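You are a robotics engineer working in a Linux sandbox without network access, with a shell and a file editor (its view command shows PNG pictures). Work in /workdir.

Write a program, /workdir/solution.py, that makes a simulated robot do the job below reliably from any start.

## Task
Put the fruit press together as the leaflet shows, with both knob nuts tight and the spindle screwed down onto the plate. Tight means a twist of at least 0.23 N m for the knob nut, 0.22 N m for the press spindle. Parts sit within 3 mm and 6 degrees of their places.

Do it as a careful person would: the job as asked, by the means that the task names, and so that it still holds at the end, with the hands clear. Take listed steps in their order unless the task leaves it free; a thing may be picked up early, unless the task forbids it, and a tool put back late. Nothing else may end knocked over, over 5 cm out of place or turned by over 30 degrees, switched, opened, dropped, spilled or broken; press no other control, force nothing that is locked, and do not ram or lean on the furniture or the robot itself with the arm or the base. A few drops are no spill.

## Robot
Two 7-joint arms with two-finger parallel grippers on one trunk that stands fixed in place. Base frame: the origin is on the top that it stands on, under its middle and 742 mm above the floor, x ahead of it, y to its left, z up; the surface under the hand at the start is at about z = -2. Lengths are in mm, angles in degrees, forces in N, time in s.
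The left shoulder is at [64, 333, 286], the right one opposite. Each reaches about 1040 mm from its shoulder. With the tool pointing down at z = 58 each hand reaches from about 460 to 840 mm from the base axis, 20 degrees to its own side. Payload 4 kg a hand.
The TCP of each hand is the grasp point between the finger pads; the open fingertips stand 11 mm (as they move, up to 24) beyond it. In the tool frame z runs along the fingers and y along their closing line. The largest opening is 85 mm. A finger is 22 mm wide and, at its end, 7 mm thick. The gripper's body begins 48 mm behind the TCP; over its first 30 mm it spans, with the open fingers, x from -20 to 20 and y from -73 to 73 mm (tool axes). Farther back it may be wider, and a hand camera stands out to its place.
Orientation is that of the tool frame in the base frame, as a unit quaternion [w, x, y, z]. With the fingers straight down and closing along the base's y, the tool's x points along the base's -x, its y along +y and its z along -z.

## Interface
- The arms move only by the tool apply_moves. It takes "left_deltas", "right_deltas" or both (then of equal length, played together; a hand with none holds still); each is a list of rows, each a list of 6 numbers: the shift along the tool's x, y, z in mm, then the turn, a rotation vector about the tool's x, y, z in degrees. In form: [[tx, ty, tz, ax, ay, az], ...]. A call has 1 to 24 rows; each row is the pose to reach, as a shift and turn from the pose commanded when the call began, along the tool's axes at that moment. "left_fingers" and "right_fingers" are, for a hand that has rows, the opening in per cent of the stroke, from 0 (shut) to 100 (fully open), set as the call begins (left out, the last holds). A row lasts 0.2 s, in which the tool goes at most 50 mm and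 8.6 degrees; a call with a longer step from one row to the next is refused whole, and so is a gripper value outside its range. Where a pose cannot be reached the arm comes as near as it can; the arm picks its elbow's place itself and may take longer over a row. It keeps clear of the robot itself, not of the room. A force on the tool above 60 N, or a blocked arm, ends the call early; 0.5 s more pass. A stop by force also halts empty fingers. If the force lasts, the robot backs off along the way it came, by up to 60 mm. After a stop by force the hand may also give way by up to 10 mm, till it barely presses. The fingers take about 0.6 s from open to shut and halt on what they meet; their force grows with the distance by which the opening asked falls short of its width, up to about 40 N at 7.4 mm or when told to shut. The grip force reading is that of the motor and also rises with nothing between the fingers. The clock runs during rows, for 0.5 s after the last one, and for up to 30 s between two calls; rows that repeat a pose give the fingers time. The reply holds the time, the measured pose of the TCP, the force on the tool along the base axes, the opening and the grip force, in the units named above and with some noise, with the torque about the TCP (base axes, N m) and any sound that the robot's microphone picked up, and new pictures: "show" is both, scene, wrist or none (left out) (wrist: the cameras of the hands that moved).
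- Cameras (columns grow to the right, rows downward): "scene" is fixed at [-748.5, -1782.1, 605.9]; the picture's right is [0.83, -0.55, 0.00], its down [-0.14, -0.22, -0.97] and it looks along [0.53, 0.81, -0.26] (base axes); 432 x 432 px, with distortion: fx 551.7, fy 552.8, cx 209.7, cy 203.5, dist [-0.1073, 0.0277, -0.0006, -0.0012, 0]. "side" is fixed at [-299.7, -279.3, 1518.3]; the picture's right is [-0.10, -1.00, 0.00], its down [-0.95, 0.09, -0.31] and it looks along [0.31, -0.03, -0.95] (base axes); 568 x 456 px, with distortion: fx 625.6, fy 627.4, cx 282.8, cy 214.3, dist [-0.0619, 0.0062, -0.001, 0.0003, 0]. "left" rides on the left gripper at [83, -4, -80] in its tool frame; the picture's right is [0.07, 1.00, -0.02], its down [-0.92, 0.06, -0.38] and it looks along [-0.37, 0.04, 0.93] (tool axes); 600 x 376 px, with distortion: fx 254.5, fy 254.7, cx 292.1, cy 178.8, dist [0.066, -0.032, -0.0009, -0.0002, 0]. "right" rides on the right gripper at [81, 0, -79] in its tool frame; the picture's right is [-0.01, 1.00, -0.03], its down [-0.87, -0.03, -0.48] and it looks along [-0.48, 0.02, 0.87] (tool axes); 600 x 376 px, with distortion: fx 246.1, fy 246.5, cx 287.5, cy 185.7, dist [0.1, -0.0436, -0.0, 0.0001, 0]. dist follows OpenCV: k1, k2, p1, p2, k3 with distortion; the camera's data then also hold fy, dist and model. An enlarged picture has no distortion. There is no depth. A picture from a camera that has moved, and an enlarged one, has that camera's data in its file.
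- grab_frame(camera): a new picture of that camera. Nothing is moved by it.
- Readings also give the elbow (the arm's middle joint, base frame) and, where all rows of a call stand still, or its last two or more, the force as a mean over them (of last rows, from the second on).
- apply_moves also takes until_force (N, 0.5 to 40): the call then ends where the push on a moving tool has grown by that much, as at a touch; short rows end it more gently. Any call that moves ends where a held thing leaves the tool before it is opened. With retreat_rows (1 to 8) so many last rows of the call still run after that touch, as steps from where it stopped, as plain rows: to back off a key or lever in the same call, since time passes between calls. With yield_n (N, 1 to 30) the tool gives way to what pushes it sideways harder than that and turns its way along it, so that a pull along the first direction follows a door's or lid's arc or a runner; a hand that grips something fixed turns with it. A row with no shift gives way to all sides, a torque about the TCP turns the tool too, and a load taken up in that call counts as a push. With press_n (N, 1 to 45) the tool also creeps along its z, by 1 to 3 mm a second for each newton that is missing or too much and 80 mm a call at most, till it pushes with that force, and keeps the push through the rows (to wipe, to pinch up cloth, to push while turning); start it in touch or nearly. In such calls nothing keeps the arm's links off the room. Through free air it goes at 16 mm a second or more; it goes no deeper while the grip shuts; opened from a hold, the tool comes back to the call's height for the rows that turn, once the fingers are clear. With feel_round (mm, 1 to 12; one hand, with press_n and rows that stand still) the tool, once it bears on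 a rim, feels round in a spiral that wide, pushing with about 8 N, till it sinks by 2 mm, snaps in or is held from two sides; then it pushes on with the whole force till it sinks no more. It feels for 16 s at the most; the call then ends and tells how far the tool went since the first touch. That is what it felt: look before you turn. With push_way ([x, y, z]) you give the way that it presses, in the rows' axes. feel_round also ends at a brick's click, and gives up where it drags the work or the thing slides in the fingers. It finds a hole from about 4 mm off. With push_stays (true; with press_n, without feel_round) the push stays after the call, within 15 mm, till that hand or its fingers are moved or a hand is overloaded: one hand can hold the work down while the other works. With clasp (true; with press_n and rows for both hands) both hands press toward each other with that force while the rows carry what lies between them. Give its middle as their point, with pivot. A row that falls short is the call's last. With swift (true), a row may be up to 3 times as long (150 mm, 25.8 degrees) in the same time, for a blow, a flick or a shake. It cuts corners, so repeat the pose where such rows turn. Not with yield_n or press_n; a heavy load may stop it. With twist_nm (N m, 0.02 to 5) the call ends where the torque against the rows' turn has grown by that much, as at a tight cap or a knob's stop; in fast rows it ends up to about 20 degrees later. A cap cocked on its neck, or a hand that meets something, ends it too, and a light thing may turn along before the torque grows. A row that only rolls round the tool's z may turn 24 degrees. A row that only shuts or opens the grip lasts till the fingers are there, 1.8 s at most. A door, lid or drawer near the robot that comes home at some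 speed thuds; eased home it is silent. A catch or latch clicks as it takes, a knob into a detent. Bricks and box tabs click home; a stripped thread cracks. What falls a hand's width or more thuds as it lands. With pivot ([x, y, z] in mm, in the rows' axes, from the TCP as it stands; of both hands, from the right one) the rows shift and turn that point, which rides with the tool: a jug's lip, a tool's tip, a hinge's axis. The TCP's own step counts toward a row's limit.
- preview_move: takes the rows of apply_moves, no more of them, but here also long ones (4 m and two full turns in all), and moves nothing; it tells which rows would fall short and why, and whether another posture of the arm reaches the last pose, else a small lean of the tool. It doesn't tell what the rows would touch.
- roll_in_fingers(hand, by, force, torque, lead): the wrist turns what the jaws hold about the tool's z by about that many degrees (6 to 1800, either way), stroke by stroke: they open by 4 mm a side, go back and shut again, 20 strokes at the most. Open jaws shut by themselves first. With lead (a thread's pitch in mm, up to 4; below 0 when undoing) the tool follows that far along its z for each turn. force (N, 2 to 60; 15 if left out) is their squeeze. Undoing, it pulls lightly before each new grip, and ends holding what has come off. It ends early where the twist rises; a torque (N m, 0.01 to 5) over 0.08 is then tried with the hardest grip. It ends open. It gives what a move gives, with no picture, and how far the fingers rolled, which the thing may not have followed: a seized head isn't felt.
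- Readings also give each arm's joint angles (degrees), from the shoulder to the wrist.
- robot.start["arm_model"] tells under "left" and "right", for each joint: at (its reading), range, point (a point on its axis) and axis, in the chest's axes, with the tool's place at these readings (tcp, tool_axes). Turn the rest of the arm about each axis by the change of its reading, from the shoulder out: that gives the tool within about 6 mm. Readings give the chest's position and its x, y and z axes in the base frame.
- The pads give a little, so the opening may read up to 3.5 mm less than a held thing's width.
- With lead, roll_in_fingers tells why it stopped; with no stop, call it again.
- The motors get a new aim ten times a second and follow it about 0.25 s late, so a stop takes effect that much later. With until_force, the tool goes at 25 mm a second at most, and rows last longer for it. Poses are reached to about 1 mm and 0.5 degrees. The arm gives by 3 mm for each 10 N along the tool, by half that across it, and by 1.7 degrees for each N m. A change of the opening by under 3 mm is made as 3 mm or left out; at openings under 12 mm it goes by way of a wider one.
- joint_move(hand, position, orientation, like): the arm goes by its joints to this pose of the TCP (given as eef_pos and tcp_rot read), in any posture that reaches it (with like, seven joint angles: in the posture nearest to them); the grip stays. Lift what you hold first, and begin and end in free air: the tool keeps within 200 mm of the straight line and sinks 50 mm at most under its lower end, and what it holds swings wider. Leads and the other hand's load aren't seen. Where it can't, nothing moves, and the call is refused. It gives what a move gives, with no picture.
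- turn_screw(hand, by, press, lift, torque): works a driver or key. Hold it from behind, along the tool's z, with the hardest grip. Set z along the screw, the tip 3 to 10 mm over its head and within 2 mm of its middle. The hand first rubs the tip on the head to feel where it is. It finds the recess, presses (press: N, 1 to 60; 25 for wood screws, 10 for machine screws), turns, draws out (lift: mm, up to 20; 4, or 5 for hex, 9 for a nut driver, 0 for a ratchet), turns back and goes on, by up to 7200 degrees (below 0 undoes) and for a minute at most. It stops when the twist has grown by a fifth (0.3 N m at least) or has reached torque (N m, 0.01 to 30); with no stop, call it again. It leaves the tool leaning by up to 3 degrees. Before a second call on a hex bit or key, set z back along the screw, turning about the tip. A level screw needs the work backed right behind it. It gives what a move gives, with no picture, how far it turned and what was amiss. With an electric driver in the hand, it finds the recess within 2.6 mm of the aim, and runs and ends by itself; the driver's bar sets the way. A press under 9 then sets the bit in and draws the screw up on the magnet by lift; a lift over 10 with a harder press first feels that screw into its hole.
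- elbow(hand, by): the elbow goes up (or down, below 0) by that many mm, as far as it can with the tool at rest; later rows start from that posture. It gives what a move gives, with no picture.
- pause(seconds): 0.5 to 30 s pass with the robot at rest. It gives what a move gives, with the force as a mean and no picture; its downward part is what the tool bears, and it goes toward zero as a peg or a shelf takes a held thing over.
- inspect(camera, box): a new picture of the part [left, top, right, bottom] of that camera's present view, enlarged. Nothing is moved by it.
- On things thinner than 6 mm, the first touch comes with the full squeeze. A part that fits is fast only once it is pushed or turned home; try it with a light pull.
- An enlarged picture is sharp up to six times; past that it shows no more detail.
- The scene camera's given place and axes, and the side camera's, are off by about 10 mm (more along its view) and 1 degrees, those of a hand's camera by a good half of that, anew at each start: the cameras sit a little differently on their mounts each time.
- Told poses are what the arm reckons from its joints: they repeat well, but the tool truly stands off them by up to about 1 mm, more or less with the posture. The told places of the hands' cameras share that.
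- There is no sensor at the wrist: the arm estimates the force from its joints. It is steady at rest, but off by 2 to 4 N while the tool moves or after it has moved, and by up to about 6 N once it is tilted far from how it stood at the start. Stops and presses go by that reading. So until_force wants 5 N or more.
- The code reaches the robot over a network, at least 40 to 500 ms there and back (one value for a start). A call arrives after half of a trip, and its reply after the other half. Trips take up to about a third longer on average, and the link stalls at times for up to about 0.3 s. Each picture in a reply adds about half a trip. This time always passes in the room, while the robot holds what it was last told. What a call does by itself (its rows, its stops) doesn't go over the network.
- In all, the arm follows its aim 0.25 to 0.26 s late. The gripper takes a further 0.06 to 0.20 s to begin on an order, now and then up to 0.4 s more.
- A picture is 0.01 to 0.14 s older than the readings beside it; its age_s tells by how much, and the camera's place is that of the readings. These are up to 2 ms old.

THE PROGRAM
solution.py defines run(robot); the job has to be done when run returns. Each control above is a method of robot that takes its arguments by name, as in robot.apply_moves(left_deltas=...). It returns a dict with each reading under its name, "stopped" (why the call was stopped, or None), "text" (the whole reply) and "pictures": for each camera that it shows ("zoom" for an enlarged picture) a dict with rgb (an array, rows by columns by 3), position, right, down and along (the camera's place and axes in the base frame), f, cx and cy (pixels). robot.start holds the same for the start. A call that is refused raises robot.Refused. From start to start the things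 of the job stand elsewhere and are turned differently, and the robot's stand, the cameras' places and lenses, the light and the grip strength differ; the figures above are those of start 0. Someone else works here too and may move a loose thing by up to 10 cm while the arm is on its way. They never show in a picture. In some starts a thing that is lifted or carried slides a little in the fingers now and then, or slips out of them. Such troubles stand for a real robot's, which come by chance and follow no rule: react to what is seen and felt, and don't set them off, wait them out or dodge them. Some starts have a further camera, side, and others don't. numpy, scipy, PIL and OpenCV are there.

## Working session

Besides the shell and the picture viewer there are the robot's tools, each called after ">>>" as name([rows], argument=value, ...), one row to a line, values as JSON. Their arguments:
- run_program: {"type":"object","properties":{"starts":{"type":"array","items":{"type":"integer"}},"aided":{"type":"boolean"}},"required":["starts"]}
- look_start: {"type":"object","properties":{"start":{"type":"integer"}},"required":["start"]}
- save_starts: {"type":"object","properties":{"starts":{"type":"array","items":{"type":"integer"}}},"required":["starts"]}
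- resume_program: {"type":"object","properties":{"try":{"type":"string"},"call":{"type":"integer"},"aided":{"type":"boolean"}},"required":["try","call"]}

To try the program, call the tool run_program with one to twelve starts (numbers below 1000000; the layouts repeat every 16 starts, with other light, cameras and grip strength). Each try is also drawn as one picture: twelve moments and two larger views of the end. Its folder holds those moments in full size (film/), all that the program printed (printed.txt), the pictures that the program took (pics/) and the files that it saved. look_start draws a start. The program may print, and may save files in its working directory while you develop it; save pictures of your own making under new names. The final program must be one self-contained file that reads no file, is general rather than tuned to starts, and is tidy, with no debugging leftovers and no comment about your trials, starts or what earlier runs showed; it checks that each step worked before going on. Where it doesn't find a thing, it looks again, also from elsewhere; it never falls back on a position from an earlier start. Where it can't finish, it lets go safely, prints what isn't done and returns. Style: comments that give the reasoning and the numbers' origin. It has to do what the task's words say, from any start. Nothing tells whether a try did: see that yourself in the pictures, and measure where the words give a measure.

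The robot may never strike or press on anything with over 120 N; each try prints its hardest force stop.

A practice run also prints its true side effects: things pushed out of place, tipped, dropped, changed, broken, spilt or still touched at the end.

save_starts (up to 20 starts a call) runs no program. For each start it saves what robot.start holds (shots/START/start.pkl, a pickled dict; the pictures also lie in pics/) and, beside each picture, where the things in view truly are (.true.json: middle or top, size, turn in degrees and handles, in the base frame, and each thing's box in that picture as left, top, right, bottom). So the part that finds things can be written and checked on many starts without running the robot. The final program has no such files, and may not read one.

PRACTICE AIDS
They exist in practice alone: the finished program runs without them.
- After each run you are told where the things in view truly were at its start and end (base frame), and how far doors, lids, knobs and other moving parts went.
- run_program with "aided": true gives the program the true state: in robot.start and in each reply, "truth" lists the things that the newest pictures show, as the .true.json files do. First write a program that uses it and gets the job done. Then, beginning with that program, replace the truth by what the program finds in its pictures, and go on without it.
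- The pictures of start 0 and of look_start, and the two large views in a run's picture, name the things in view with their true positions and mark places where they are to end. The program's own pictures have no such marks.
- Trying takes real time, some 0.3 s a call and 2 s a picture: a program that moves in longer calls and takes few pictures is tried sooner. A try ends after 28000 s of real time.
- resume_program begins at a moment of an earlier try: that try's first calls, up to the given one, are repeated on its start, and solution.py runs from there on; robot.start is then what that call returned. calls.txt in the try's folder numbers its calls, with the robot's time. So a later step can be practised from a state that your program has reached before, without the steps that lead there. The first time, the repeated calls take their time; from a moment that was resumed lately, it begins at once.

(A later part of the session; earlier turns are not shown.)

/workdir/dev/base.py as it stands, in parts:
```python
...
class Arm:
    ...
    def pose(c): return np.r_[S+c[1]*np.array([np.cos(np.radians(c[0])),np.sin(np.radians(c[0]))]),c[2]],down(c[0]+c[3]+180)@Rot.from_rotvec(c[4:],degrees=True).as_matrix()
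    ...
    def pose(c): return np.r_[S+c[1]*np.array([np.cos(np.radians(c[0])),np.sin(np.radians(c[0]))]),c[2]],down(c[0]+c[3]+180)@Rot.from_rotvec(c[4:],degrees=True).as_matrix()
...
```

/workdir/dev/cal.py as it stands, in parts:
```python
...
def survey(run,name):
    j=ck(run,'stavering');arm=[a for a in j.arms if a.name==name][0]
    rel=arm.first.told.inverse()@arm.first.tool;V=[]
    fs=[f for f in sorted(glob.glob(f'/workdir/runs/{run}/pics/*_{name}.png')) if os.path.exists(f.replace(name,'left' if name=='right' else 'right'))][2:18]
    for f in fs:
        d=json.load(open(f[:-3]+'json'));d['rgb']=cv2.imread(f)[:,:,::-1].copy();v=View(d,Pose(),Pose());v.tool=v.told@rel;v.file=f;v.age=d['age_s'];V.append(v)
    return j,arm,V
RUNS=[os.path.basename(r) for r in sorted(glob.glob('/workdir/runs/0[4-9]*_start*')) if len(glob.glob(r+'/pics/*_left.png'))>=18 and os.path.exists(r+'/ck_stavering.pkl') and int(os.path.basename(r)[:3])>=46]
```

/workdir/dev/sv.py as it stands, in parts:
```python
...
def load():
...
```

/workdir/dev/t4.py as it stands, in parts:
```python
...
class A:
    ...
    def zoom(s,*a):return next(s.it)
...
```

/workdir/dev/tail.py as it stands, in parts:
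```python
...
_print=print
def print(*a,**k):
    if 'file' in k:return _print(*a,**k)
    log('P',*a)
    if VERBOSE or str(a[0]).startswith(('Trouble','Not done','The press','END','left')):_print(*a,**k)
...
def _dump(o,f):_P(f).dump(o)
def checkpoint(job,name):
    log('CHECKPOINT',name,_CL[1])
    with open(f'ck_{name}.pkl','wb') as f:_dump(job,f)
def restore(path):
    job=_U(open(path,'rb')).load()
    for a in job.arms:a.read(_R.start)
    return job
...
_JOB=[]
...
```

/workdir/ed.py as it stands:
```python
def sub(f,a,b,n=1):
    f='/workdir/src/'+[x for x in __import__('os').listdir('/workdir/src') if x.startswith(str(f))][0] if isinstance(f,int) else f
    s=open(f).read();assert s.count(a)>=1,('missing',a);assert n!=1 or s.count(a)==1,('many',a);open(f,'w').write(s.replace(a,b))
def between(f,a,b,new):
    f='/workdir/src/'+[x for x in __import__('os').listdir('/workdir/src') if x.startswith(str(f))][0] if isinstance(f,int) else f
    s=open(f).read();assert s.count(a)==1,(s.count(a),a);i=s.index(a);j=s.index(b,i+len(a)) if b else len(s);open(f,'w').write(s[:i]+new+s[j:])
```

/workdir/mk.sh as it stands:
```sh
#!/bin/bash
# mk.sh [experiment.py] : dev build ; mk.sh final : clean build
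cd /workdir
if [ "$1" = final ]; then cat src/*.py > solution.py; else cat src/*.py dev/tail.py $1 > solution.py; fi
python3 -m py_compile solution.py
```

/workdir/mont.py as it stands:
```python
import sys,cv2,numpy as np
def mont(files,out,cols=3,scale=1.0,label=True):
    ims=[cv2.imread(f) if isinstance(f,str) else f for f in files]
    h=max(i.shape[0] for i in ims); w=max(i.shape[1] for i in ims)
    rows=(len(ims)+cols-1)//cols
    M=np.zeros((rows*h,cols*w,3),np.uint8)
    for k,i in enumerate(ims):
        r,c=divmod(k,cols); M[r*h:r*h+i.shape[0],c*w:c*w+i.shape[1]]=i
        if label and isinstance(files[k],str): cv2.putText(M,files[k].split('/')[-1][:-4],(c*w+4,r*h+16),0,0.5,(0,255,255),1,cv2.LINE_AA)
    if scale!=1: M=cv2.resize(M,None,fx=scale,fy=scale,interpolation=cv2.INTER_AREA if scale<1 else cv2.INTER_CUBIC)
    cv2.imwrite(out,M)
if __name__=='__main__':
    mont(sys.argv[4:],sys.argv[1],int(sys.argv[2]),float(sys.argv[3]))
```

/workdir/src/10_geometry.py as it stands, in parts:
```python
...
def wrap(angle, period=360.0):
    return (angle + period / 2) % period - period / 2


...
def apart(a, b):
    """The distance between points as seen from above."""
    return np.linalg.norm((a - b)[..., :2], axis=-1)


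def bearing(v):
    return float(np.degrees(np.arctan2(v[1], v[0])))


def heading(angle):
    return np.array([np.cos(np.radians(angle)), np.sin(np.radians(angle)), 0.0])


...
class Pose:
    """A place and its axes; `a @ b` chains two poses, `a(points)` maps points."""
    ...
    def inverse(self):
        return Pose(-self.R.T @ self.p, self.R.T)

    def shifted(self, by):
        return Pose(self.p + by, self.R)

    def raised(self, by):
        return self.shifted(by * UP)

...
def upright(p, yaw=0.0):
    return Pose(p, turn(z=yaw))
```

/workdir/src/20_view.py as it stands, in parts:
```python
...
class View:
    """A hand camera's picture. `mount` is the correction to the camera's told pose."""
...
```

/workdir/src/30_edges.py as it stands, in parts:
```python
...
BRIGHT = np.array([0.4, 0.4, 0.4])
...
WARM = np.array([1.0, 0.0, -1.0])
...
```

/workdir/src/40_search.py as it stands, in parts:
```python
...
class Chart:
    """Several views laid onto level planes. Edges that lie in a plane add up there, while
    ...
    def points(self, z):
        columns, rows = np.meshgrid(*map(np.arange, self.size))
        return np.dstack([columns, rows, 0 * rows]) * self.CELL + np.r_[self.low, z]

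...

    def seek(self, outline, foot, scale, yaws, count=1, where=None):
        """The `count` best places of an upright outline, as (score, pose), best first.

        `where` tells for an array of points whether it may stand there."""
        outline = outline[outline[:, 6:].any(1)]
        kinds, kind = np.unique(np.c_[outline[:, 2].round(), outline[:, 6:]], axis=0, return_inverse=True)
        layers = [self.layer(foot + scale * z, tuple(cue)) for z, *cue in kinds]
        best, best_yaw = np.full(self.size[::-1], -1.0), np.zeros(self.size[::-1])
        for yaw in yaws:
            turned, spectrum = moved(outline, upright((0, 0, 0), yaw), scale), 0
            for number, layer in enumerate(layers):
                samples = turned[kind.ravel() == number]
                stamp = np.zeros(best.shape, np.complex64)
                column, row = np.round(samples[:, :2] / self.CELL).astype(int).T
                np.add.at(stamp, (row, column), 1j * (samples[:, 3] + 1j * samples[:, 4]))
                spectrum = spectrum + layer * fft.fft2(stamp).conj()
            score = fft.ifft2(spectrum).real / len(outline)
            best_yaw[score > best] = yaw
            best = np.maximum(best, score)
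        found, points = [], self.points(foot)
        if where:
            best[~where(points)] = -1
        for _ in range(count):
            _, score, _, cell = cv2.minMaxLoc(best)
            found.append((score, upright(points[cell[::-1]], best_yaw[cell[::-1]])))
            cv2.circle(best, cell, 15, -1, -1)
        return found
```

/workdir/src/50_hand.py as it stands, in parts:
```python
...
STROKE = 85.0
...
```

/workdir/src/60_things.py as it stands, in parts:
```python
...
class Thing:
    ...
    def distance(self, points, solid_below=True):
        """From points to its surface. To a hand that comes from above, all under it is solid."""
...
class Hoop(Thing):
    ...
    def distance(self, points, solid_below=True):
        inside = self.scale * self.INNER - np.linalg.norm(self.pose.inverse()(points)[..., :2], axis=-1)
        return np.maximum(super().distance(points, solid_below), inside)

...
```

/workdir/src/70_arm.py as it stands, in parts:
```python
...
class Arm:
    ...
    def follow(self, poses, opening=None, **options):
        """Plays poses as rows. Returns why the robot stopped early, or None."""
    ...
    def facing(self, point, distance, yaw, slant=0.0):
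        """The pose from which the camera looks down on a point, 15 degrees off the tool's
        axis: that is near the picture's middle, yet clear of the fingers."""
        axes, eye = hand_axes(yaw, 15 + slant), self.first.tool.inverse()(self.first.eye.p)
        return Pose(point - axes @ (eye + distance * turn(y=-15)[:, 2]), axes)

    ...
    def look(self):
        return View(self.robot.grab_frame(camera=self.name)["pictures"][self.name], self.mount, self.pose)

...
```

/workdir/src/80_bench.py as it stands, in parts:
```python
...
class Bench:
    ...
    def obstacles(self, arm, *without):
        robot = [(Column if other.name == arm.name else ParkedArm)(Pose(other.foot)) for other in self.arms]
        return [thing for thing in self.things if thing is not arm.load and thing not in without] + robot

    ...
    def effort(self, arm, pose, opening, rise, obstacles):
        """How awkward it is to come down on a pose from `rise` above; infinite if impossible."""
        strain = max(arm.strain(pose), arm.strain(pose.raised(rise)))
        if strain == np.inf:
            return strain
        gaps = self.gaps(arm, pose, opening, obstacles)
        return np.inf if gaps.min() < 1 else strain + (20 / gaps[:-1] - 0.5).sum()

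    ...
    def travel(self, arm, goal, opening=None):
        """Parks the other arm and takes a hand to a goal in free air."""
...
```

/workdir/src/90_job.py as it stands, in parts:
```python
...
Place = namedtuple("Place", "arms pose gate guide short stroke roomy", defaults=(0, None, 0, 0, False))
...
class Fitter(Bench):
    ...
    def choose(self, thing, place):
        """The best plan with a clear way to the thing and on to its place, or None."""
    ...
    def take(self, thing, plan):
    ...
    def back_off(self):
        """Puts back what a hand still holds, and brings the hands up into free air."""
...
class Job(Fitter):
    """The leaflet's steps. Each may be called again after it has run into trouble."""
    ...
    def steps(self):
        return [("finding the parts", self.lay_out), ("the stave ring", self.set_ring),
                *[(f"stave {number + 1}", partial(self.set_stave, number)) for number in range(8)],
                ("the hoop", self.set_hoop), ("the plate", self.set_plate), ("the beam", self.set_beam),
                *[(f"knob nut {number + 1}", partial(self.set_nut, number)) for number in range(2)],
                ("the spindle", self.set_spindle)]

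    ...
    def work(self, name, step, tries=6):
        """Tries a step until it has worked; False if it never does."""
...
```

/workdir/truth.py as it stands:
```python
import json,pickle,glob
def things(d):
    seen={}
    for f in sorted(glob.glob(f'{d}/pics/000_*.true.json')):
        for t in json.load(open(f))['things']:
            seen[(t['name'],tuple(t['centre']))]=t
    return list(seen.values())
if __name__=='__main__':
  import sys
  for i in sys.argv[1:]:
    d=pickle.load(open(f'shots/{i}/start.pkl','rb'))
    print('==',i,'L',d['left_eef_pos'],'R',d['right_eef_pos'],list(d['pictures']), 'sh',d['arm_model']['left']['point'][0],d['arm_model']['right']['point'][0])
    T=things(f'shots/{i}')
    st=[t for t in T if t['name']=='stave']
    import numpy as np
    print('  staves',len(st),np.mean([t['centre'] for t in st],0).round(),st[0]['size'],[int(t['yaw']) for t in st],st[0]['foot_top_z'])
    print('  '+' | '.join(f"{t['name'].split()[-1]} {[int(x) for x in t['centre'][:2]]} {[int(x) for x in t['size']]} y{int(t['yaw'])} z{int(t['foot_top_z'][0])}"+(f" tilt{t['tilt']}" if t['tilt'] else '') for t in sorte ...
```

View /workdir/v/a.png

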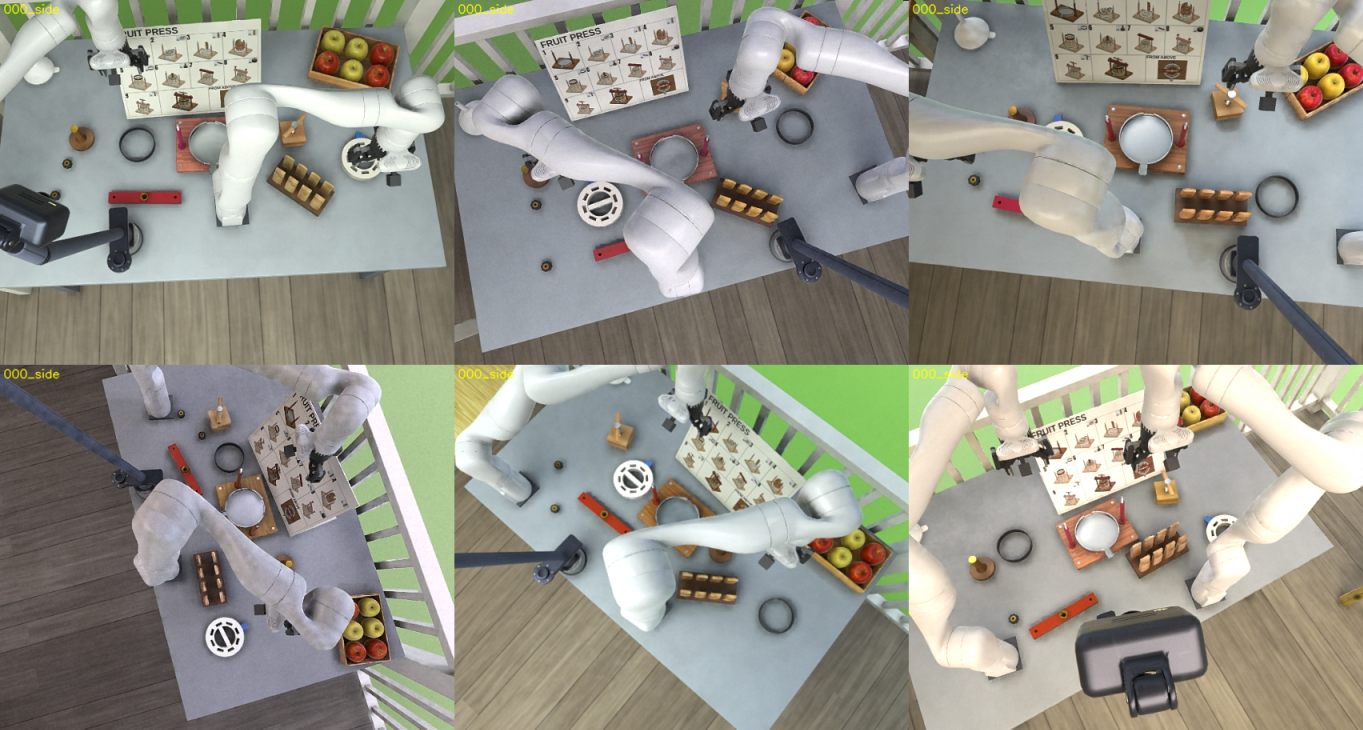

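```bash
cd /workdir && cat > dev/drop.py <<'E'
def true_of(robot,job,name,near=None):
    T={}
    for cam in ('scene','side',job.arms[0].name):
        try:r=robot.grab_frame(camera=cam)
        except Exception:continue
        for t in r['truth']:
            if t['name']==name:T[tuple(t['centre'])]=t
    return list(T.values())
def main(robot):
    job=Job(robot);job.work('finding',job.lay_out)
    arm=job.arms[0];rng=np.random.default_rng(1)
    for thing,n in [(job.nuts[0],5),(job.nuts[1],5),(job.plate,4),(job.beam,3),(job.hoop,2)]:
        home=thing.pose.p.copy();out=[]
        for k in range(n):
            try:
                plan=job.choose(thing,Place([arm],thing.pose))
                if not plan:out.append('noplan');break
                job.take(thing,plan);job.tried.clear()
                way=heading(bearing(home-arm.foot)+rng.choice([-90,90]))
                goal=arm.aim.shifted((home-thing.pose.p)*(1,1,0)-30*way).raised(job.table+210-thing.pose.p[2])
                job.travel(arm,goal)
                arm.load=None
                arm.follow([arm.aim.shifted(way*45*i) for i in (1,2,3)],85)
                arm.follow([arm.aim]*12)
                others=[t for t in job.things if type(t) is type(thing) and t is not thing]
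                T=[t for t in true_of(robot,job,thing.name) if all(apart(np.array(t['centre']),o.pose.p)>8 for o in others)]
                if not T:out.append('unseen');break
                t=T[0];out.append((int(apart(np.array(t['centre']),home)),t['tilt']))
                thing.pose=upright((*t['centre'][:2],job.table),t['yaw']+90)
                if t['tilt']>3 or t['centre'][2]>job.table+thing.height/2+3:out.append(t['centre']);break
            except (Trouble,robot.Refused) as e:
                out.append(str(e)[:40])
                try:job.back_off()
                except Exception:pass
                break
        _print(thing.name,out);checkpoint(job,'d'+str(id(thing)%1000))
    checkpoint(job,'end');_JOB[:]=[]
E
./mk.sh dev/drop.py
```

```text
(no output)
```

>>> run_program(starts=[0,2,3,12], aided=true)

```text
start 0: the program ran to its end; ended at 528 s after 251 calls; force stops 0; side effects: fp nut1 on the floor; fp hoop was dropped, not set down; fp plate was dropped, not set down; fp beam was dropped, not set down; picture: runs/062_start0/film.png
truly, at the start (base frame, mm): stave ring middle [199.0, -766.0, 9.0], turned -91.0 degrees; stave middle [139.0, -482.0, 57.0], turned 49.0 degrees; stave middle [108.0, -518.0, 57.0], turned 49.0 degrees; stave middle [78.0, -553.0, 57.0], turned 49.0 degrees; stave middle [48.0, -588.0, 57.0], turned 49.0 degrees; stave middle [183.0, -520.0, 57.0], turned -128.0 degrees; stave middle [152.0, -555.0, 57.0], turned -131.0 degrees; stave middle [122.0, -591.0, 57.0], turned -131.0 degrees; stave middle [92.0, -626.0, 57.0], turned -131.0 degrees; iron hoop middle [304.0, -48.0, 8.0], turned -105.0 degrees; pressing plate middle [340.0, 133.0, 46.0], turned -63.0 degrees; cross beam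 middle [122.0, -67.0, 13.0], turned -95.0 degrees; knob nut middle [155.0, 217.0, 6.0], turned -84.0 degrees; knob nut middle [258.0, 179.0, 6.0], turned -114.0 degrees; press spindle middle [293.0, -550.0, 48.0], turned 132.0 degrees; leaflet middle [498.0, -239.0, 138.0], turned -90.0 degrees
truly, at the end (base frame, mm): stave ring middle [199.0, -766.0, 9.0], turned -91.0 degrees; stave middle [139.0, -482.0, 57.0], turned 49.0 degrees; stave middle [108.0, -518.0, 57.0], turned 49.0 degrees; stave middle [78.0, -553.0, 57.0], turned 49.0 degrees; stave middle [48.0, -588.0, 57.0], turned 49.0 degrees; stave middle [183.0, -520.0, 57.0], turned -128.0 degrees; stave middle [152.0, -555.0, 57.0], turned -131.0 degrees; stave middle [122.0, -591.0, 57.0], turned -131.0 degrees; stave middle [92.0, -626.0, 57.0], turned -131.0 degrees; iron hoop middle [303.0, -32.0, 8.0], turned -11.0 degrees; pressing plate middle [266.0, 195.0, 46.0], turned -41.0 degrees; cross beam middle [180.0, -105.0, 15.0], turned -123.0 degrees; knob nut middle [-598.0, 1092.0, -734.0], turned 151.0 degrees; knob nut middle [386.0, 295.0, 13.0], turned 48.0 degrees; press spindle middle [293.0, -550.0, 48.0], turned 132.0 degrees
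knob nut [(173, 90), [386.0, 295.0, 13.0]]
knob nut [(1155, 180), [-598.0, 1092.0, -734.0]]
pressing plate [(22, 0), (44, 0), (106, 0), (95, 0)]
cross beam [(12, 0), (14, 0), (70, 90), [182.0, -105.0, 15.0]]
iron hoop [(31, 0), (16, 0)]

start 2: the program ran to its end; ended at 607 s after 312 calls; force stops 0; side effects: fp plate was dropped, not set down; fp beam was dropped, not set down; picture: runs/062_start2/film.png
truly, at the start (base frame, mm): stave ring middle [361.0, 482.0, 10.0], turned -93.0 degrees; stave middle [199.0, 136.0, 59.0], turned 47.0 degrees; stave middle [166.0, 101.0, 59.0], turned 47.0 degrees; stave middle [133.0, 66.0, 59.0], turned 50.0 degrees; stave middle [100.0, 31.0, 59.0], turned 42.0 degrees; stave middle [242.0, 95.0, 59.0], turned -133.0 degrees; stave middle [209.0, 60.0, 59.0], turned -133.0 degrees; stave middle [176.0, 25.0, 59.0], turned -133.0 degrees; stave middle [144.0, -10.0, 59.0], turned -133.0 degrees; iron hoop middle [334.0, -195.0, 9.0], turned -114.0 degrees; pressing plate middle [521.0, 636.0, 48.0], turned -102.0 degrees; cross beam middle [194.0, 442.0, 14.0], turned -97.0 degrees; knob nut middle [238.0, 705.0, 8.0], turned -90.0 degrees; knob nut middle [430.0, 670.0, 8.0], turned -83.0 degrees; press spindle middle [498.0, -45.0, 51.0], turned 33.0 degrees; spindle block middle [498.0, -45.0, 19.0], turned -115.0 degrees
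truly, at the end (base frame, mm): stave ring middle [361.0, 482.0, 10.0], turned -93.0 degrees; stave middle [199.0, 136.0, 59.0], turned 47.0 degrees; stave middle [166.0, 101.0, 59.0], turned 47.0 degrees; stave middle [133.0, 66.0, 59.0], turned 50.0 degrees; stave middle [100.0, 31.0, 59.0], turned 42.0 degrees; stave middle [242.0, 95.0, 59.0], turned -133.0 degrees; stave middle [209.0, 60.0, 59.0], turned -133.0 degrees; stave middle [176.0, 25.0, 59.0], turned -133.0 degrees; stave middle [144.0, -10.0, 59.0], turned -133.0 degrees; iron hoop middle [334.0, -195.0, 9.0], turned -114.0 degrees; pressing plate middle [551.0, 577.0, 48.0], turned -115.0 degrees; cross beam middle [241.0, 435.0, 14.0], turned -104.0 degrees; knob nut middle [308.0, 641.0, 14.0], turned -103.0 degrees; knob nut middle [130.0, 835.0, 14.0], turned 59.0 degrees; press spindle middle [498.0, -45.0, 51.0], turned 33.0 degrees; cider apple middle [482.0, -289.0, 35.0], turned -61.0 degrees
knob nut [(148, 0), (263, 0), (91, 90), [308.0, 641.0, 14.0]]
knob nut [(144, 0), (95, 0), (322, 0), (343, 90), [130.0, 835.0, 14.0]]
pressing plate [(41, 0), (47, 0), (14, 0), (63, 0)]
cross beam [(11, 0), (32, 0), (47, 0)]
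iron hoop ['the iron hoop had to be looked for']

start 3: the program ran to its end; ended at 452 s after 231 calls; force stops 0; side effects: fp plate was dropped, not set down; fp hoop was dropped, not set down; fp beam was dropped, not set down; picture: runs/062_start3/film.png
truly, at the start (base frame, mm): stave ring middle [328.0, 536.0, 8.0], turned -80.0 degrees; stave middle [126.0, 158.0, 59.0], turned 90.0 degrees; stave middle [126.0, 109.0, 59.0], turned 90.0 degrees; stave middle [126.0, 60.0, 59.0], turned 90.0 degrees; stave middle [125.0, 12.0, 59.0], turned 90.0 degrees; stave middle [187.0, 158.0, 59.0], turned -91.0 degrees; stave middle [187.0, 109.0, 59.0], turned -90.0 degrees; stave middle [187.0, 60.0, 59.0], turned -90.0 degrees; stave middle [186.0, 11.0, 59.0], turned -90.0 degrees; iron hoop middle [198.0, -107.0, 8.0], turned -79.0 degrees; pressing plate middle [388.0, 660.0, 47.0], turned -96.0 degrees; cross beam middle [120.0, 592.0, 13.0], turned -99.0 degrees; knob nut middle [199.0, 781.0, 6.0], turned -71.0 degrees; knob nut middle [311.0, 777.0, 6.0], turned -99.0 degrees; press spindle middle [468.0, 46.0, 50.0], turned 52.0 degrees; spindle block middle [468.0, 46.0, 17.0], turned -77.0 degrees
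truly, at the end (base frame, mm): 
knob nut [(38, 0), (171, 0), (157, 90), [81.0, 887.0, 12.0]]
knob nut [(212, 0), (192, 0), (115, 0), 'unseen']
pressing plate ['unseen']
cross beam ['unseen']
iron hoop ['unseen']

start 12: the program ran to its end; ended at 353 s after 178 calls; force stops 0; side effects: fp plate was dropped, not set down; fp hoop was dropped, not set down; picture: runs/062_start12/film.png
truly, at the start (base frame, mm): stave ring middle [268.0, 15.0, 9.0], turned -57.0 degrees; stave middle [236.0, -441.0, 59.0], turned 120.0 degrees; stave middle [260.0, -482.0, 59.0], turned 116.0 degrees; stave middle [283.0, -524.0, 59.0], turned 123.0 degrees; stave middle [307.0, -566.0, 59.0], turned 120.0 degrees; stave middle [288.0, -411.0, 59.0], turned -60.0 degrees; stave middle [312.0, -453.0, 59.0], turned -60.0 degrees; stave middle [336.0, -494.0, 59.0], turned -60.0 degrees; stave middle [359.0, -536.0, 59.0], turned -60.0 degrees; iron hoop middle [497.0, -674.0, 9.0], turned -78.0 degrees; pressing plate middle [142.0, 160.0, 48.0], turned -35.0 degrees; cross beam middle [111.0, -226.0, 13.0], turned -52.0 degrees; knob nut middle [90.0, 95.0, 7.0], turned -35.0 degrees; knob nut middle [-29.0, 94.0, 7.0], turned -90.0 degrees; press spindle middle [600.0, -340.0, 50.0], turned 79.0 degrees; leaflet middle [556.0, 89.0, 136.0], turned -51.0 degrees
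truly, at the end (base frame, mm): stave ring middle [268.0, 15.0, 9.0], turned -57.0 degrees; stave middle [236.0, -441.0, 59.0], turned 120.0 degrees; stave middle [260.0, -482.0, 59.0], turned 116.0 degrees; stave middle [283.0, -524.0, 59.0], turned 123.0 degrees; stave middle [307.0, -566.0, 59.0], turned 120.0 degrees; stave middle [288.0, -411.0, 59.0], turned -60.0 degrees; stave middle [312.0, -453.0, 59.0], turned -60.0 degrees; stave middle [336.0, -494.0, 59.0], turned -60.0 degrees; stave middle [359.0, -536.0, 59.0], turned -60.0 degrees; iron hoop middle [513.0, -650.0, 9.0], turned -81.0 degrees; pressing plate middle [5.0, 149.0, 48.0], turned -91.0 degrees; cross beam middle [111.0, -226.0, 13.0], turned -52.0 degrees; press spindle middle [600.0, -340.0, 50.0], turned 79.0 degrees; spindle block middle [600.0, -340.0, 18.0], turned -46.0 degrees; cider apple middle [845.0, -465.0, 39.0], turned -3.0 degrees; cider apple middle [867.0, -539.0, 35.0], turned 67.0 degrees
knob nut [(107, 90), [-13.0, 118.0, 13.0]]
knob nut ['noplan']
pressing plate [(38, 0), (86, 0), (21, 0), (137, 0)]
cross beam ['noplan']
iron hoop [(2, 0), (29, 0)]
```

```bash
cd /workdir
grep -n CHECKPOINT runs/062_start2/log.txt; tail -3 runs/060_start27/calls.txt | cut -c1-100; grep -n CHECKPOINT runs/060_start27/log.txt | tail -2
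cat > dev/x.py <<'E'
def shoot(job,arm,p,tag):
    V=[]
    for i,(d,sl) in enumerate([(360,0),(200,0),(190,-35),(190,25)]):
        c=[(job.effort(arm,q,STROKE,0,job.obstacles(arm)),q) for y in range(0,360,20) for q in [arm.facing(p,d,y,sl)]]
        c=sorted([x for x in c if x[0]<np.inf],key=lambda x:x[0])
        if not c:continue
        for j,q in enumerate([c[0][1]]+[q for _,q in c if abs(wrap(q.yaw-c[0][1].yaw))>75][:1]):
            job.travel(arm,q,STROKE)
            v=arm.zoom(p[None],35);w=arm.look();V.append((v,w));cv2.imwrite(f'{tag}{i}{j}.png',v.rgb[:,:,::-1])
    with open(f'{tag}.pkl','wb') as f:_dump(dict(V=V,job=job,truth=list(_TR),p=p),f)
def main(robot):
    job=restore('/workdir/runs/062_start2/ck_end.pkl')
    for a in job.arms:a.aim=a.pose
    for tag,p in (('a',(308,641,14.)),('b',(130,835,14.))):shoot(job,job.arms[0],np.array(p),tag)
E
./mk.sh dev/x.py
```

```text
1:[0 0s] CHECKPOINT finding 0
93:[97 249s] CHECKPOINT d464 97
158:[169 376s] CHECKPOINT d280 169
227:[245 491s] CHECKPOINT d448 245
277:[300 581s] CHECKPOINT d784 300
290:[312 607s] CHECKPOINT d776 312
291:[312 607s] CHECKPOINT end 312
650 1058.5 s apply_moves
651 1058.6 s grab_frame
652 1058.7 s grab_frame
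574:[545 892s] CHECKPOINT knobnut1 545
665:[648 1054s] CHECKPOINT clearingthehands 648
```

>>> resume_program(try="062_start2", call=312, aided=true)

```text
start 2: the program ran to its end; ended at 814 s after 76 calls; force stops 0; side effects: fp plate was dropped, not set down; fp beam was dropped, not set down; picture: runs/063_start2/film.png
truly, at the start (base frame, mm): stave ring middle [361.0, 482.0, 10.0], turned -93.0 degrees; stave middle [199.0, 136.0, 59.0], turned 47.0 degrees; stave middle [166.0, 101.0, 59.0], turned 47.0 degrees; stave middle [133.0, 66.0, 59.0], turned 50.0 degrees; stave middle [100.0, 31.0, 59.0], turned 42.0 degrees; stave middle [242.0, 95.0, 59.0], turned -133.0 degrees; stave middle [209.0, 60.0, 59.0], turned -133.0 degrees; stave middle [176.0, 25.0, 59.0], turned -133.0 degrees; stave middle [144.0, -10.0, 59.0], turned -133.0 degrees; iron hoop middle [334.0, -195.0, 9.0], turned -114.0 degrees; pressing plate middle [521.0, 636.0, 48.0], turned -102.0 degrees; cross beam middle [194.0, 442.0, 14.0], turned -97.0 degrees; knob nut middle [238.0, 705.0, 8.0], turned -90.0 degrees; knob nut middle [430.0, 670.0, 8.0], turned -83.0 degrees; press spindle middle [498.0, -45.0, 51.0], turned 33.0 degrees; spindle block middle [498.0, -45.0, 19.0], turned -115.0 degrees
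truly, at the end (base frame, mm): stave ring middle [361.0, 482.0, 10.0], turned -93.0 degrees; stave middle [199.0, 136.0, 59.0], turned 47.0 degrees; stave middle [166.0, 101.0, 59.0], turned 47.0 degrees; stave middle [133.0, 66.0, 59.0], turned 50.0 degrees; stave middle [100.0, 31.0, 59.0], turned 42.0 degrees; stave middle [242.0, 95.0, 59.0], turned -133.0 degrees; stave middle [209.0, 60.0, 59.0], turned -133.0 degrees; stave middle [176.0, 25.0, 59.0], turned -133.0 degrees; stave middle [144.0, -10.0, 59.0], turned -133.0 degrees; iron hoop middle [334.0, -195.0, 9.0], turned -114.0 degrees; pressing plate middle [551.0, 577.0, 48.0], turned -115.0 degrees; cross beam middle [241.0, 435.0, 14.0], turned -104.0 degrees; knob nut middle [308.0, 641.0, 14.0], turned -103.0 degrees; knob nut middle [130.0, 835.0, 14.0], turned 59.0 degrees; press spindle middle [498.0, -45.0, 51.0], turned 33.0 degrees
```

```bash
cd /workdir && python3 mont.py v/a.png 6 0.42 runs/063_start2/[ab]??.png; ls runs/063_start2/[ab]??.png | wc -l
sed -i "s#062_start2/ck_end#060_start27/ck_clearingthehands#; s#for tag,p in .*:shoot#for tag,p in (('c',(492,488,2.)),):shoot#; s#shoot(job,job.arms\[0\]#shoot(job,job.arms[1]#" dev/x.py; ./mk.sh dev/x.py
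```

```text
16
```

View /workdir/v/a.png

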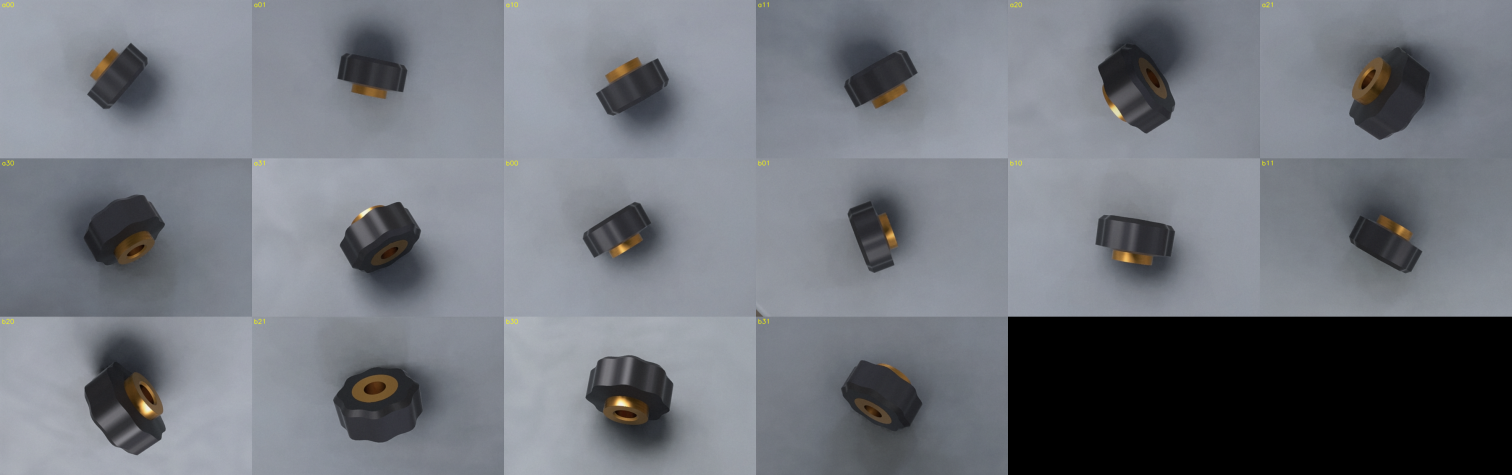

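>>> resume_program(try="060_start27", call=650, aided=true)

```text
start 27: the program ran to its end; ended at 1174 s after 41 calls; force stops 0; side effects: none; picture: runs/064_start27/film.png
truly, at the start (base frame, mm): stave ring middle [232.0, -472.0, 5.0], turned -61.0 degrees; stave middle [191.0, -167.0, 53.0], turned 102.0 degrees; stave middle [200.0, -212.0, 53.0], turned 102.0 degrees; stave middle [209.0, -257.0, 53.0], turned 102.0 degrees; stave middle [219.0, -303.0, 53.0], turned 102.0 degrees; stave middle [247.0, -155.0, 53.0], turned -78.0 degrees; stave middle [257.0, -200.0, 53.0], turned -78.0 degrees; stave middle [266.0, -246.0, 53.0], turned -78.0 degrees; stave middle [276.0, -291.0, 53.0], turned -78.0 degrees; iron hoop middle [411.0, 219.0, 4.0], turned -39.0 degrees; pressing plate middle [364.0, 338.0, 42.0], turned -100.0 degrees; cross beam middle [127.0, 122.0, 9.0], turned -77.0 degrees; knob nut middle [167.0, 274.0, 2.0], turned -90.0 degrees; knob nut middle [111.0, 403.0, 2.0], turned -98.0 degrees; press spindle middle [437.0, -336.0, 44.0], turned 177.0 degrees; spindle block middle [437.0, -336.0, 14.0], turned -101.0 degrees
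truly, at the end (base frame, mm): stave ring middle [371.0, -58.0, 29.0], turned -80.0 degrees; stave middle [331.0, -102.0, 78.0], turned 144.0 degrees; stave middle [310.0, -68.0, 78.0], turned 100.0 degrees; stave middle [319.0, -30.0, 78.0], turned 55.0 degrees; stave middle [351.0, -10.0, 78.0], turned 10.0 degrees; stave middle [370.0, -110.0, 78.0], turned -170.0 degrees; stave middle [409.0, -52.0, 78.0], turned -80.0 degrees; stave middle [402.0, -89.0, 78.0], turned -124.0 degrees; stave middle [390.0, -18.0, 78.0], turned -35.0 degrees; iron hoop middle [360.0, -59.0, 112.0], turned -11.0 degrees; pressing plate middle [361.0, -59.0, 87.0], turned -131.0 degrees; cross beam middle [361.0, -59.0, 165.0], turned -80.0 degrees; knob nut middle [492.0, 488.0, 2.0], turned -2.0 degrees; knob nut middle [111.0, 403.0, 2.0], turned -98.0 degrees; press spindle middle [437.0, -336.0, 44.0], turned 177.0 degrees; juice funnel middle [569.0, 565.0, 59.0], turned -80.0 degrees
```

```bash
cd /workdir && python3 mont.py v/a.png 6 0.42 runs/064_start27/c??.png runs/060_start27/f18[9].jpg runs/060_start27/f19[01].jpg; ls v pics | head -30 | tr '\n' ' '
```

```text
pics:  v: a.png b.png h65.png h66.png h67.png h69.png h70.png s0.png s1.png s2.png s3.png s4.png side0.png side1.png side2.png side3.png 
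```

View /workdir/v/a.png

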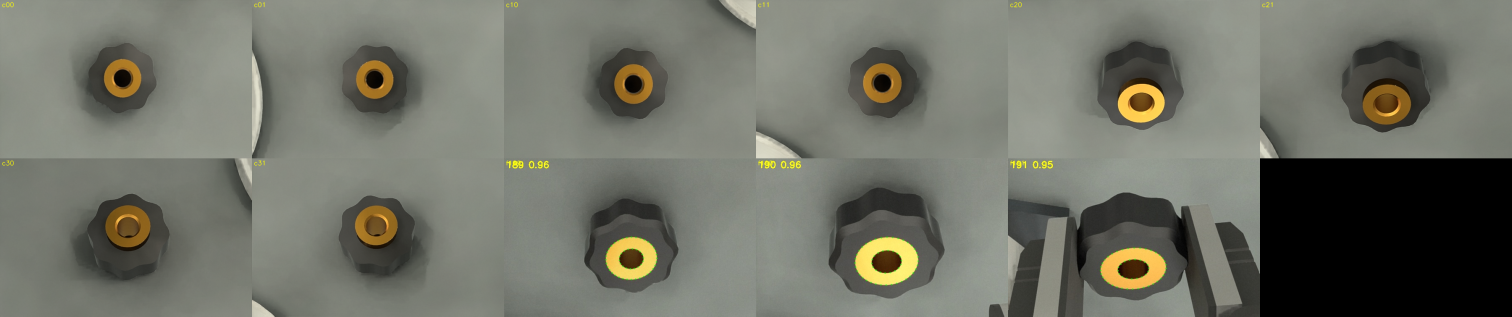

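```bash
cd /workdir && cat dev/cal.py dev/f.py; python3 - <<'E'
import json,glob
d=json.load(open('shots/2/pics/000_side.true.json'));print({k:(v if k!='things' else [t['name'] for t in v]) for k,v in d.items()})
from truth import things
for s in range(16):
    print(s,[(t['name'],[int(x) for x in t['centre']],[int(x) for x in t['size']]) for t in things(f'shots/{s}') if any(k in t['name'] for k in('funnel','crate','box','tray'))], sorted(set(t['name'] for t in things(f'shots/{s}'))-{'stave','stave ring','iron hoop','pressing plate','cross beam','knob nut','press spindle','leaflet'}))
E
```

```text
from f import *
def survey(run,name):
    j=ck(run,'stavering');arm=[a for a in j.arms if a.name==name][0]
    rel=arm.first.told.inverse()@arm.first.tool;V=[]
    fs=[f for f in sorted(glob.glob(f'/workdir/runs/{run}/pics/*_{name}.png')) if os.path.exists(f.replace(name,'left' if name=='right' else 'right'))][2:18]
    for f in fs:
        d=json.load(open(f[:-3]+'json'));d['rgb']=cv2.imread(f)[:,:,::-1].copy();v=View(d,Pose(),Pose());v.tool=v.told@rel;v.file=f;v.age=d['age_s'];V.append(v)
    return j,arm,V
RUNS=[os.path.basename(r) for r in sorted(glob.glob('/workdir/runs/0[4-9]*_start*')) if len(glob.glob(r+'/pics/*_left.png'))>=18 and os.path.exists(r+'/ck_stavering.pkl') and int(os.path.basename(r)[:3])>=46]
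from data import *
import data
_R=_NONE=None
class _U(pickle.Unpickler):
    def persistent_load(s,n):return globals()[n]
def fits(run):
    F={}
    with open(f'/workdir/runs/{run}/fits.pkl','rb') as f:
        while True:
            try:d=_U(f).load()
            except EOFError:return F
            d['view'].rgb=cv2.imdecode(d['view'].rgb,1)[:,:,::-1].copy();F[d['n']]=d
def ck(run,name):return _U(open(f'/workdir/runs/{run}/ck_{name}.pkl','rb')).load()
{'time_s': 0.0, 'things': ['stave ring', 'stave', 'stave', 'stave', 'stave', 'stave', 'stave', 'stave', 'stave', 'iron hoop', 'pressing plate', 'cross beam', 'knob nut', 'knob nut', 'press spindle', 'spindle block']}
0 [] []
1 [] ['spindle block']
2 [] ['spindle block']
3 [] ['spindle block']
4 [] []
5 [] []
6 [] ['stave rack']
7 [] []
8 [] []
9 [] []
10 [] []
11 [] []
12 [] []
13 [] ['spindle block']
14 [] []
15 [] []
```

```bash
cd /workdir/dev && cat data.py | head -20; cat >> cal.py <<'E'
def allviews(run):
    W=[]
    for name in('left','right'):
        j,arm,V=survey(run,name)
        if arm is j.arms[0]:
            rel=arm.first.told.inverse()@arm.first.tool
            for f in [f for f in sorted(glob.glob(f'/workdir/runs/{run}/pics/*_{name}.png')) if f>V[-1].file][:3]:
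                d=json.load(open(f[:-3]+'json'));d['rgb']=cv2.imread(f)[:,:,::-1].copy();v=View(d,Pose(),Pose());v.tool=v.told@rel;V.append(v)
        for v in V:v.eye=v.told@arm.mount
        W+=V
    return j,W
BY={}
for r in RUNS:
    if r!='060_start19':BY[int(r.split('start')[1])%16]=r
E
cat > m.py <<'E'
from cal import *
out=[]
for k in (0,2,9,12):
    j,V=allviews(BY[k]);c=Chart(V,(-260,-1100),(1000,1100));T=0;Wt=1e-3;E=0
    for (camera,eye,rgb,weight),(st,w2) in zip(c.sheets,c.steps(j.table,BRIGHT)):
        plane=camera@np.c_[c.CELL*np.eye(3)[:,:2],np.r_[c.low,j.table+50]-eye]
        a,w=(cv2.warpPerspective(s,plane,c.size,flags=cv2.INTER_LINEAR|cv2.WARP_INVERSE_MAP) for s in(rgb,weight))
        T=T+a*w[...,None]**3;Wt=Wt+w[...,None]**3*1e3
    im=(T/Wt*1e3).astype(np.uint8)[:,:,::-1].transpose(1,0,2)[::-1,::-1]
    cv2.imwrite(f'../v/s{k}.png',im)
E
python3 m.py; cd ..; python3 mont.py v/a.png 2 0.68 v/s0.png v/s2.png v/s9.png v/s12.png
```

```text
import glob,pickle,os,sys,json,time
src=''.join(open(f).read() for f in sorted(glob.glob('/workdir/src/*.py')))
exec(compile(src,'src','exec'))
sys.path.append('/workdir')
from mont import mont
np.set_printoptions(suppress=True,precision=2,linewidth=200)
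def load(run):
    L=pickle.load(open(f'{run}/log.pkl','rb'))
    for c in L:
        if c['rgb'].ndim<3:c['rgb']=cv2.imdecode(c['rgb'],1)
    return L
SUR={int(r.split('start')[1]):r for r in glob.glob('/workdir/runs/00[89]_start*')}
def mounts(k,force=False):
    f=f'/workdir/dev/mount{k}.npy'
    if force or not os.path.exists(f):
        L=load(SUR[k]);M=[]
        for a in('left','right'):
            t=time.time();V=[View(c,Pose(),Pose(c['p'],c['R'])) for c in L if c['arm']==a]
            m,n=calibrate(V);M.append(np.r_[m.p,turn_vector(m.R)]);print(k,a,M[-1],n,round(time.time()-t,1))
        np.save(f,M)
```

View /workdir/v/a.png

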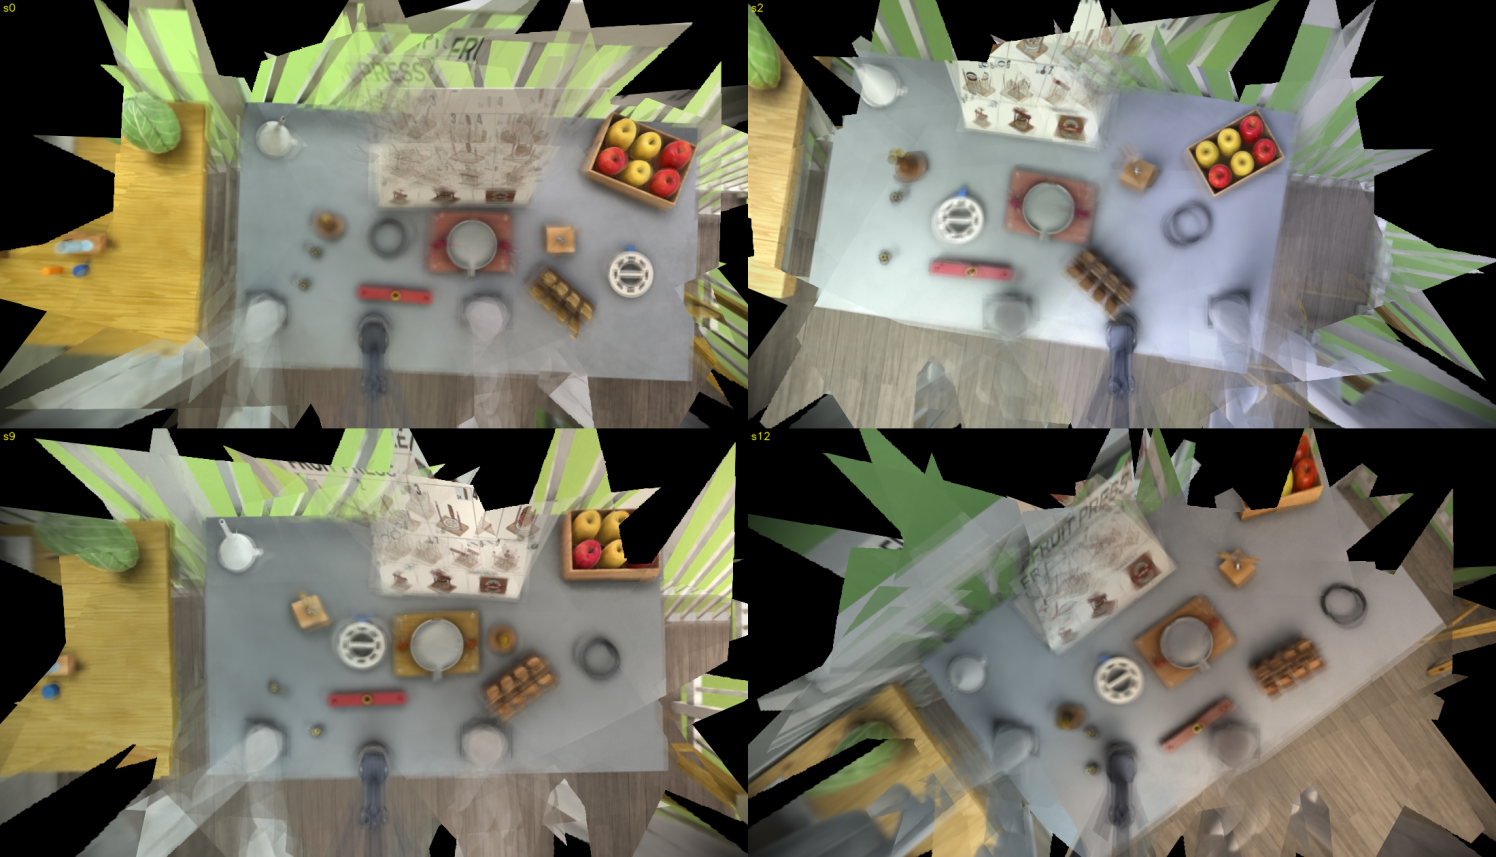

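```bash
cd /workdir && cp -r src src_bak2 && python3 - <<'E'
from ed import *
sub(40,'''    def seek(self, outline''','''    def bare(self, z):
        """The cells of the plane z that at least two views show within a wide area without edges."""
        votes = 0
        for (bright, weight), (warm, _) in zip(self.steps(z, BRIGHT), self.steps(z, WARM)):
            smooth = (np.maximum(np.abs(bright), np.abs(warm)) < 0.25) & (weight > 0.04)  # 4 grey levels; 5 mm a pixel
            smooth = cv2.erode(smooth.astype(np.uint8), np.ones((7, 7)))
            _, areas, sizes, _ = cv2.connectedComponentsWithStats(smooth)
            votes = votes + smooth * (sizes[areas, cv2.CC_STAT_AREA] * self.CELL ** 2 > 160 ** 2)  # wider than any part
        return votes >= 2

    def seek(self, outline''')
E
cd dev; cat > m.py <<'E'
from cal import *
fs=[]
for k in sorted(BY):
    j,V=allviews(BY[k]);c=Chart(V,(-160,-950),(900,950))
    b=c.bare(j.table);P=c.points(j.table)[::2,::2];b=b[::2,::2]
    known=np.min([t.distance(P) for t in j.obstacles(j.arms[0])],axis=0)
    im=np.zeros(b.shape+(3,),np.uint8);im[b]=(200,200,200);im[(known<30)&~b]=(0,160,0);im[known<0]=(0,0,200);im[(known<0)&b]=(255,0,255)
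    cv2.imwrite(f'../v/s{k}.png',im.transpose(1,0,2)[::-1,::-1]);fs.append(f'v/s{k}.png')
print(' '.join(fs))
E
F=$(python3 m.py); cd ..; python3 mont.py v/a.png 4 1.5 $F
```

```text
(no output)
```

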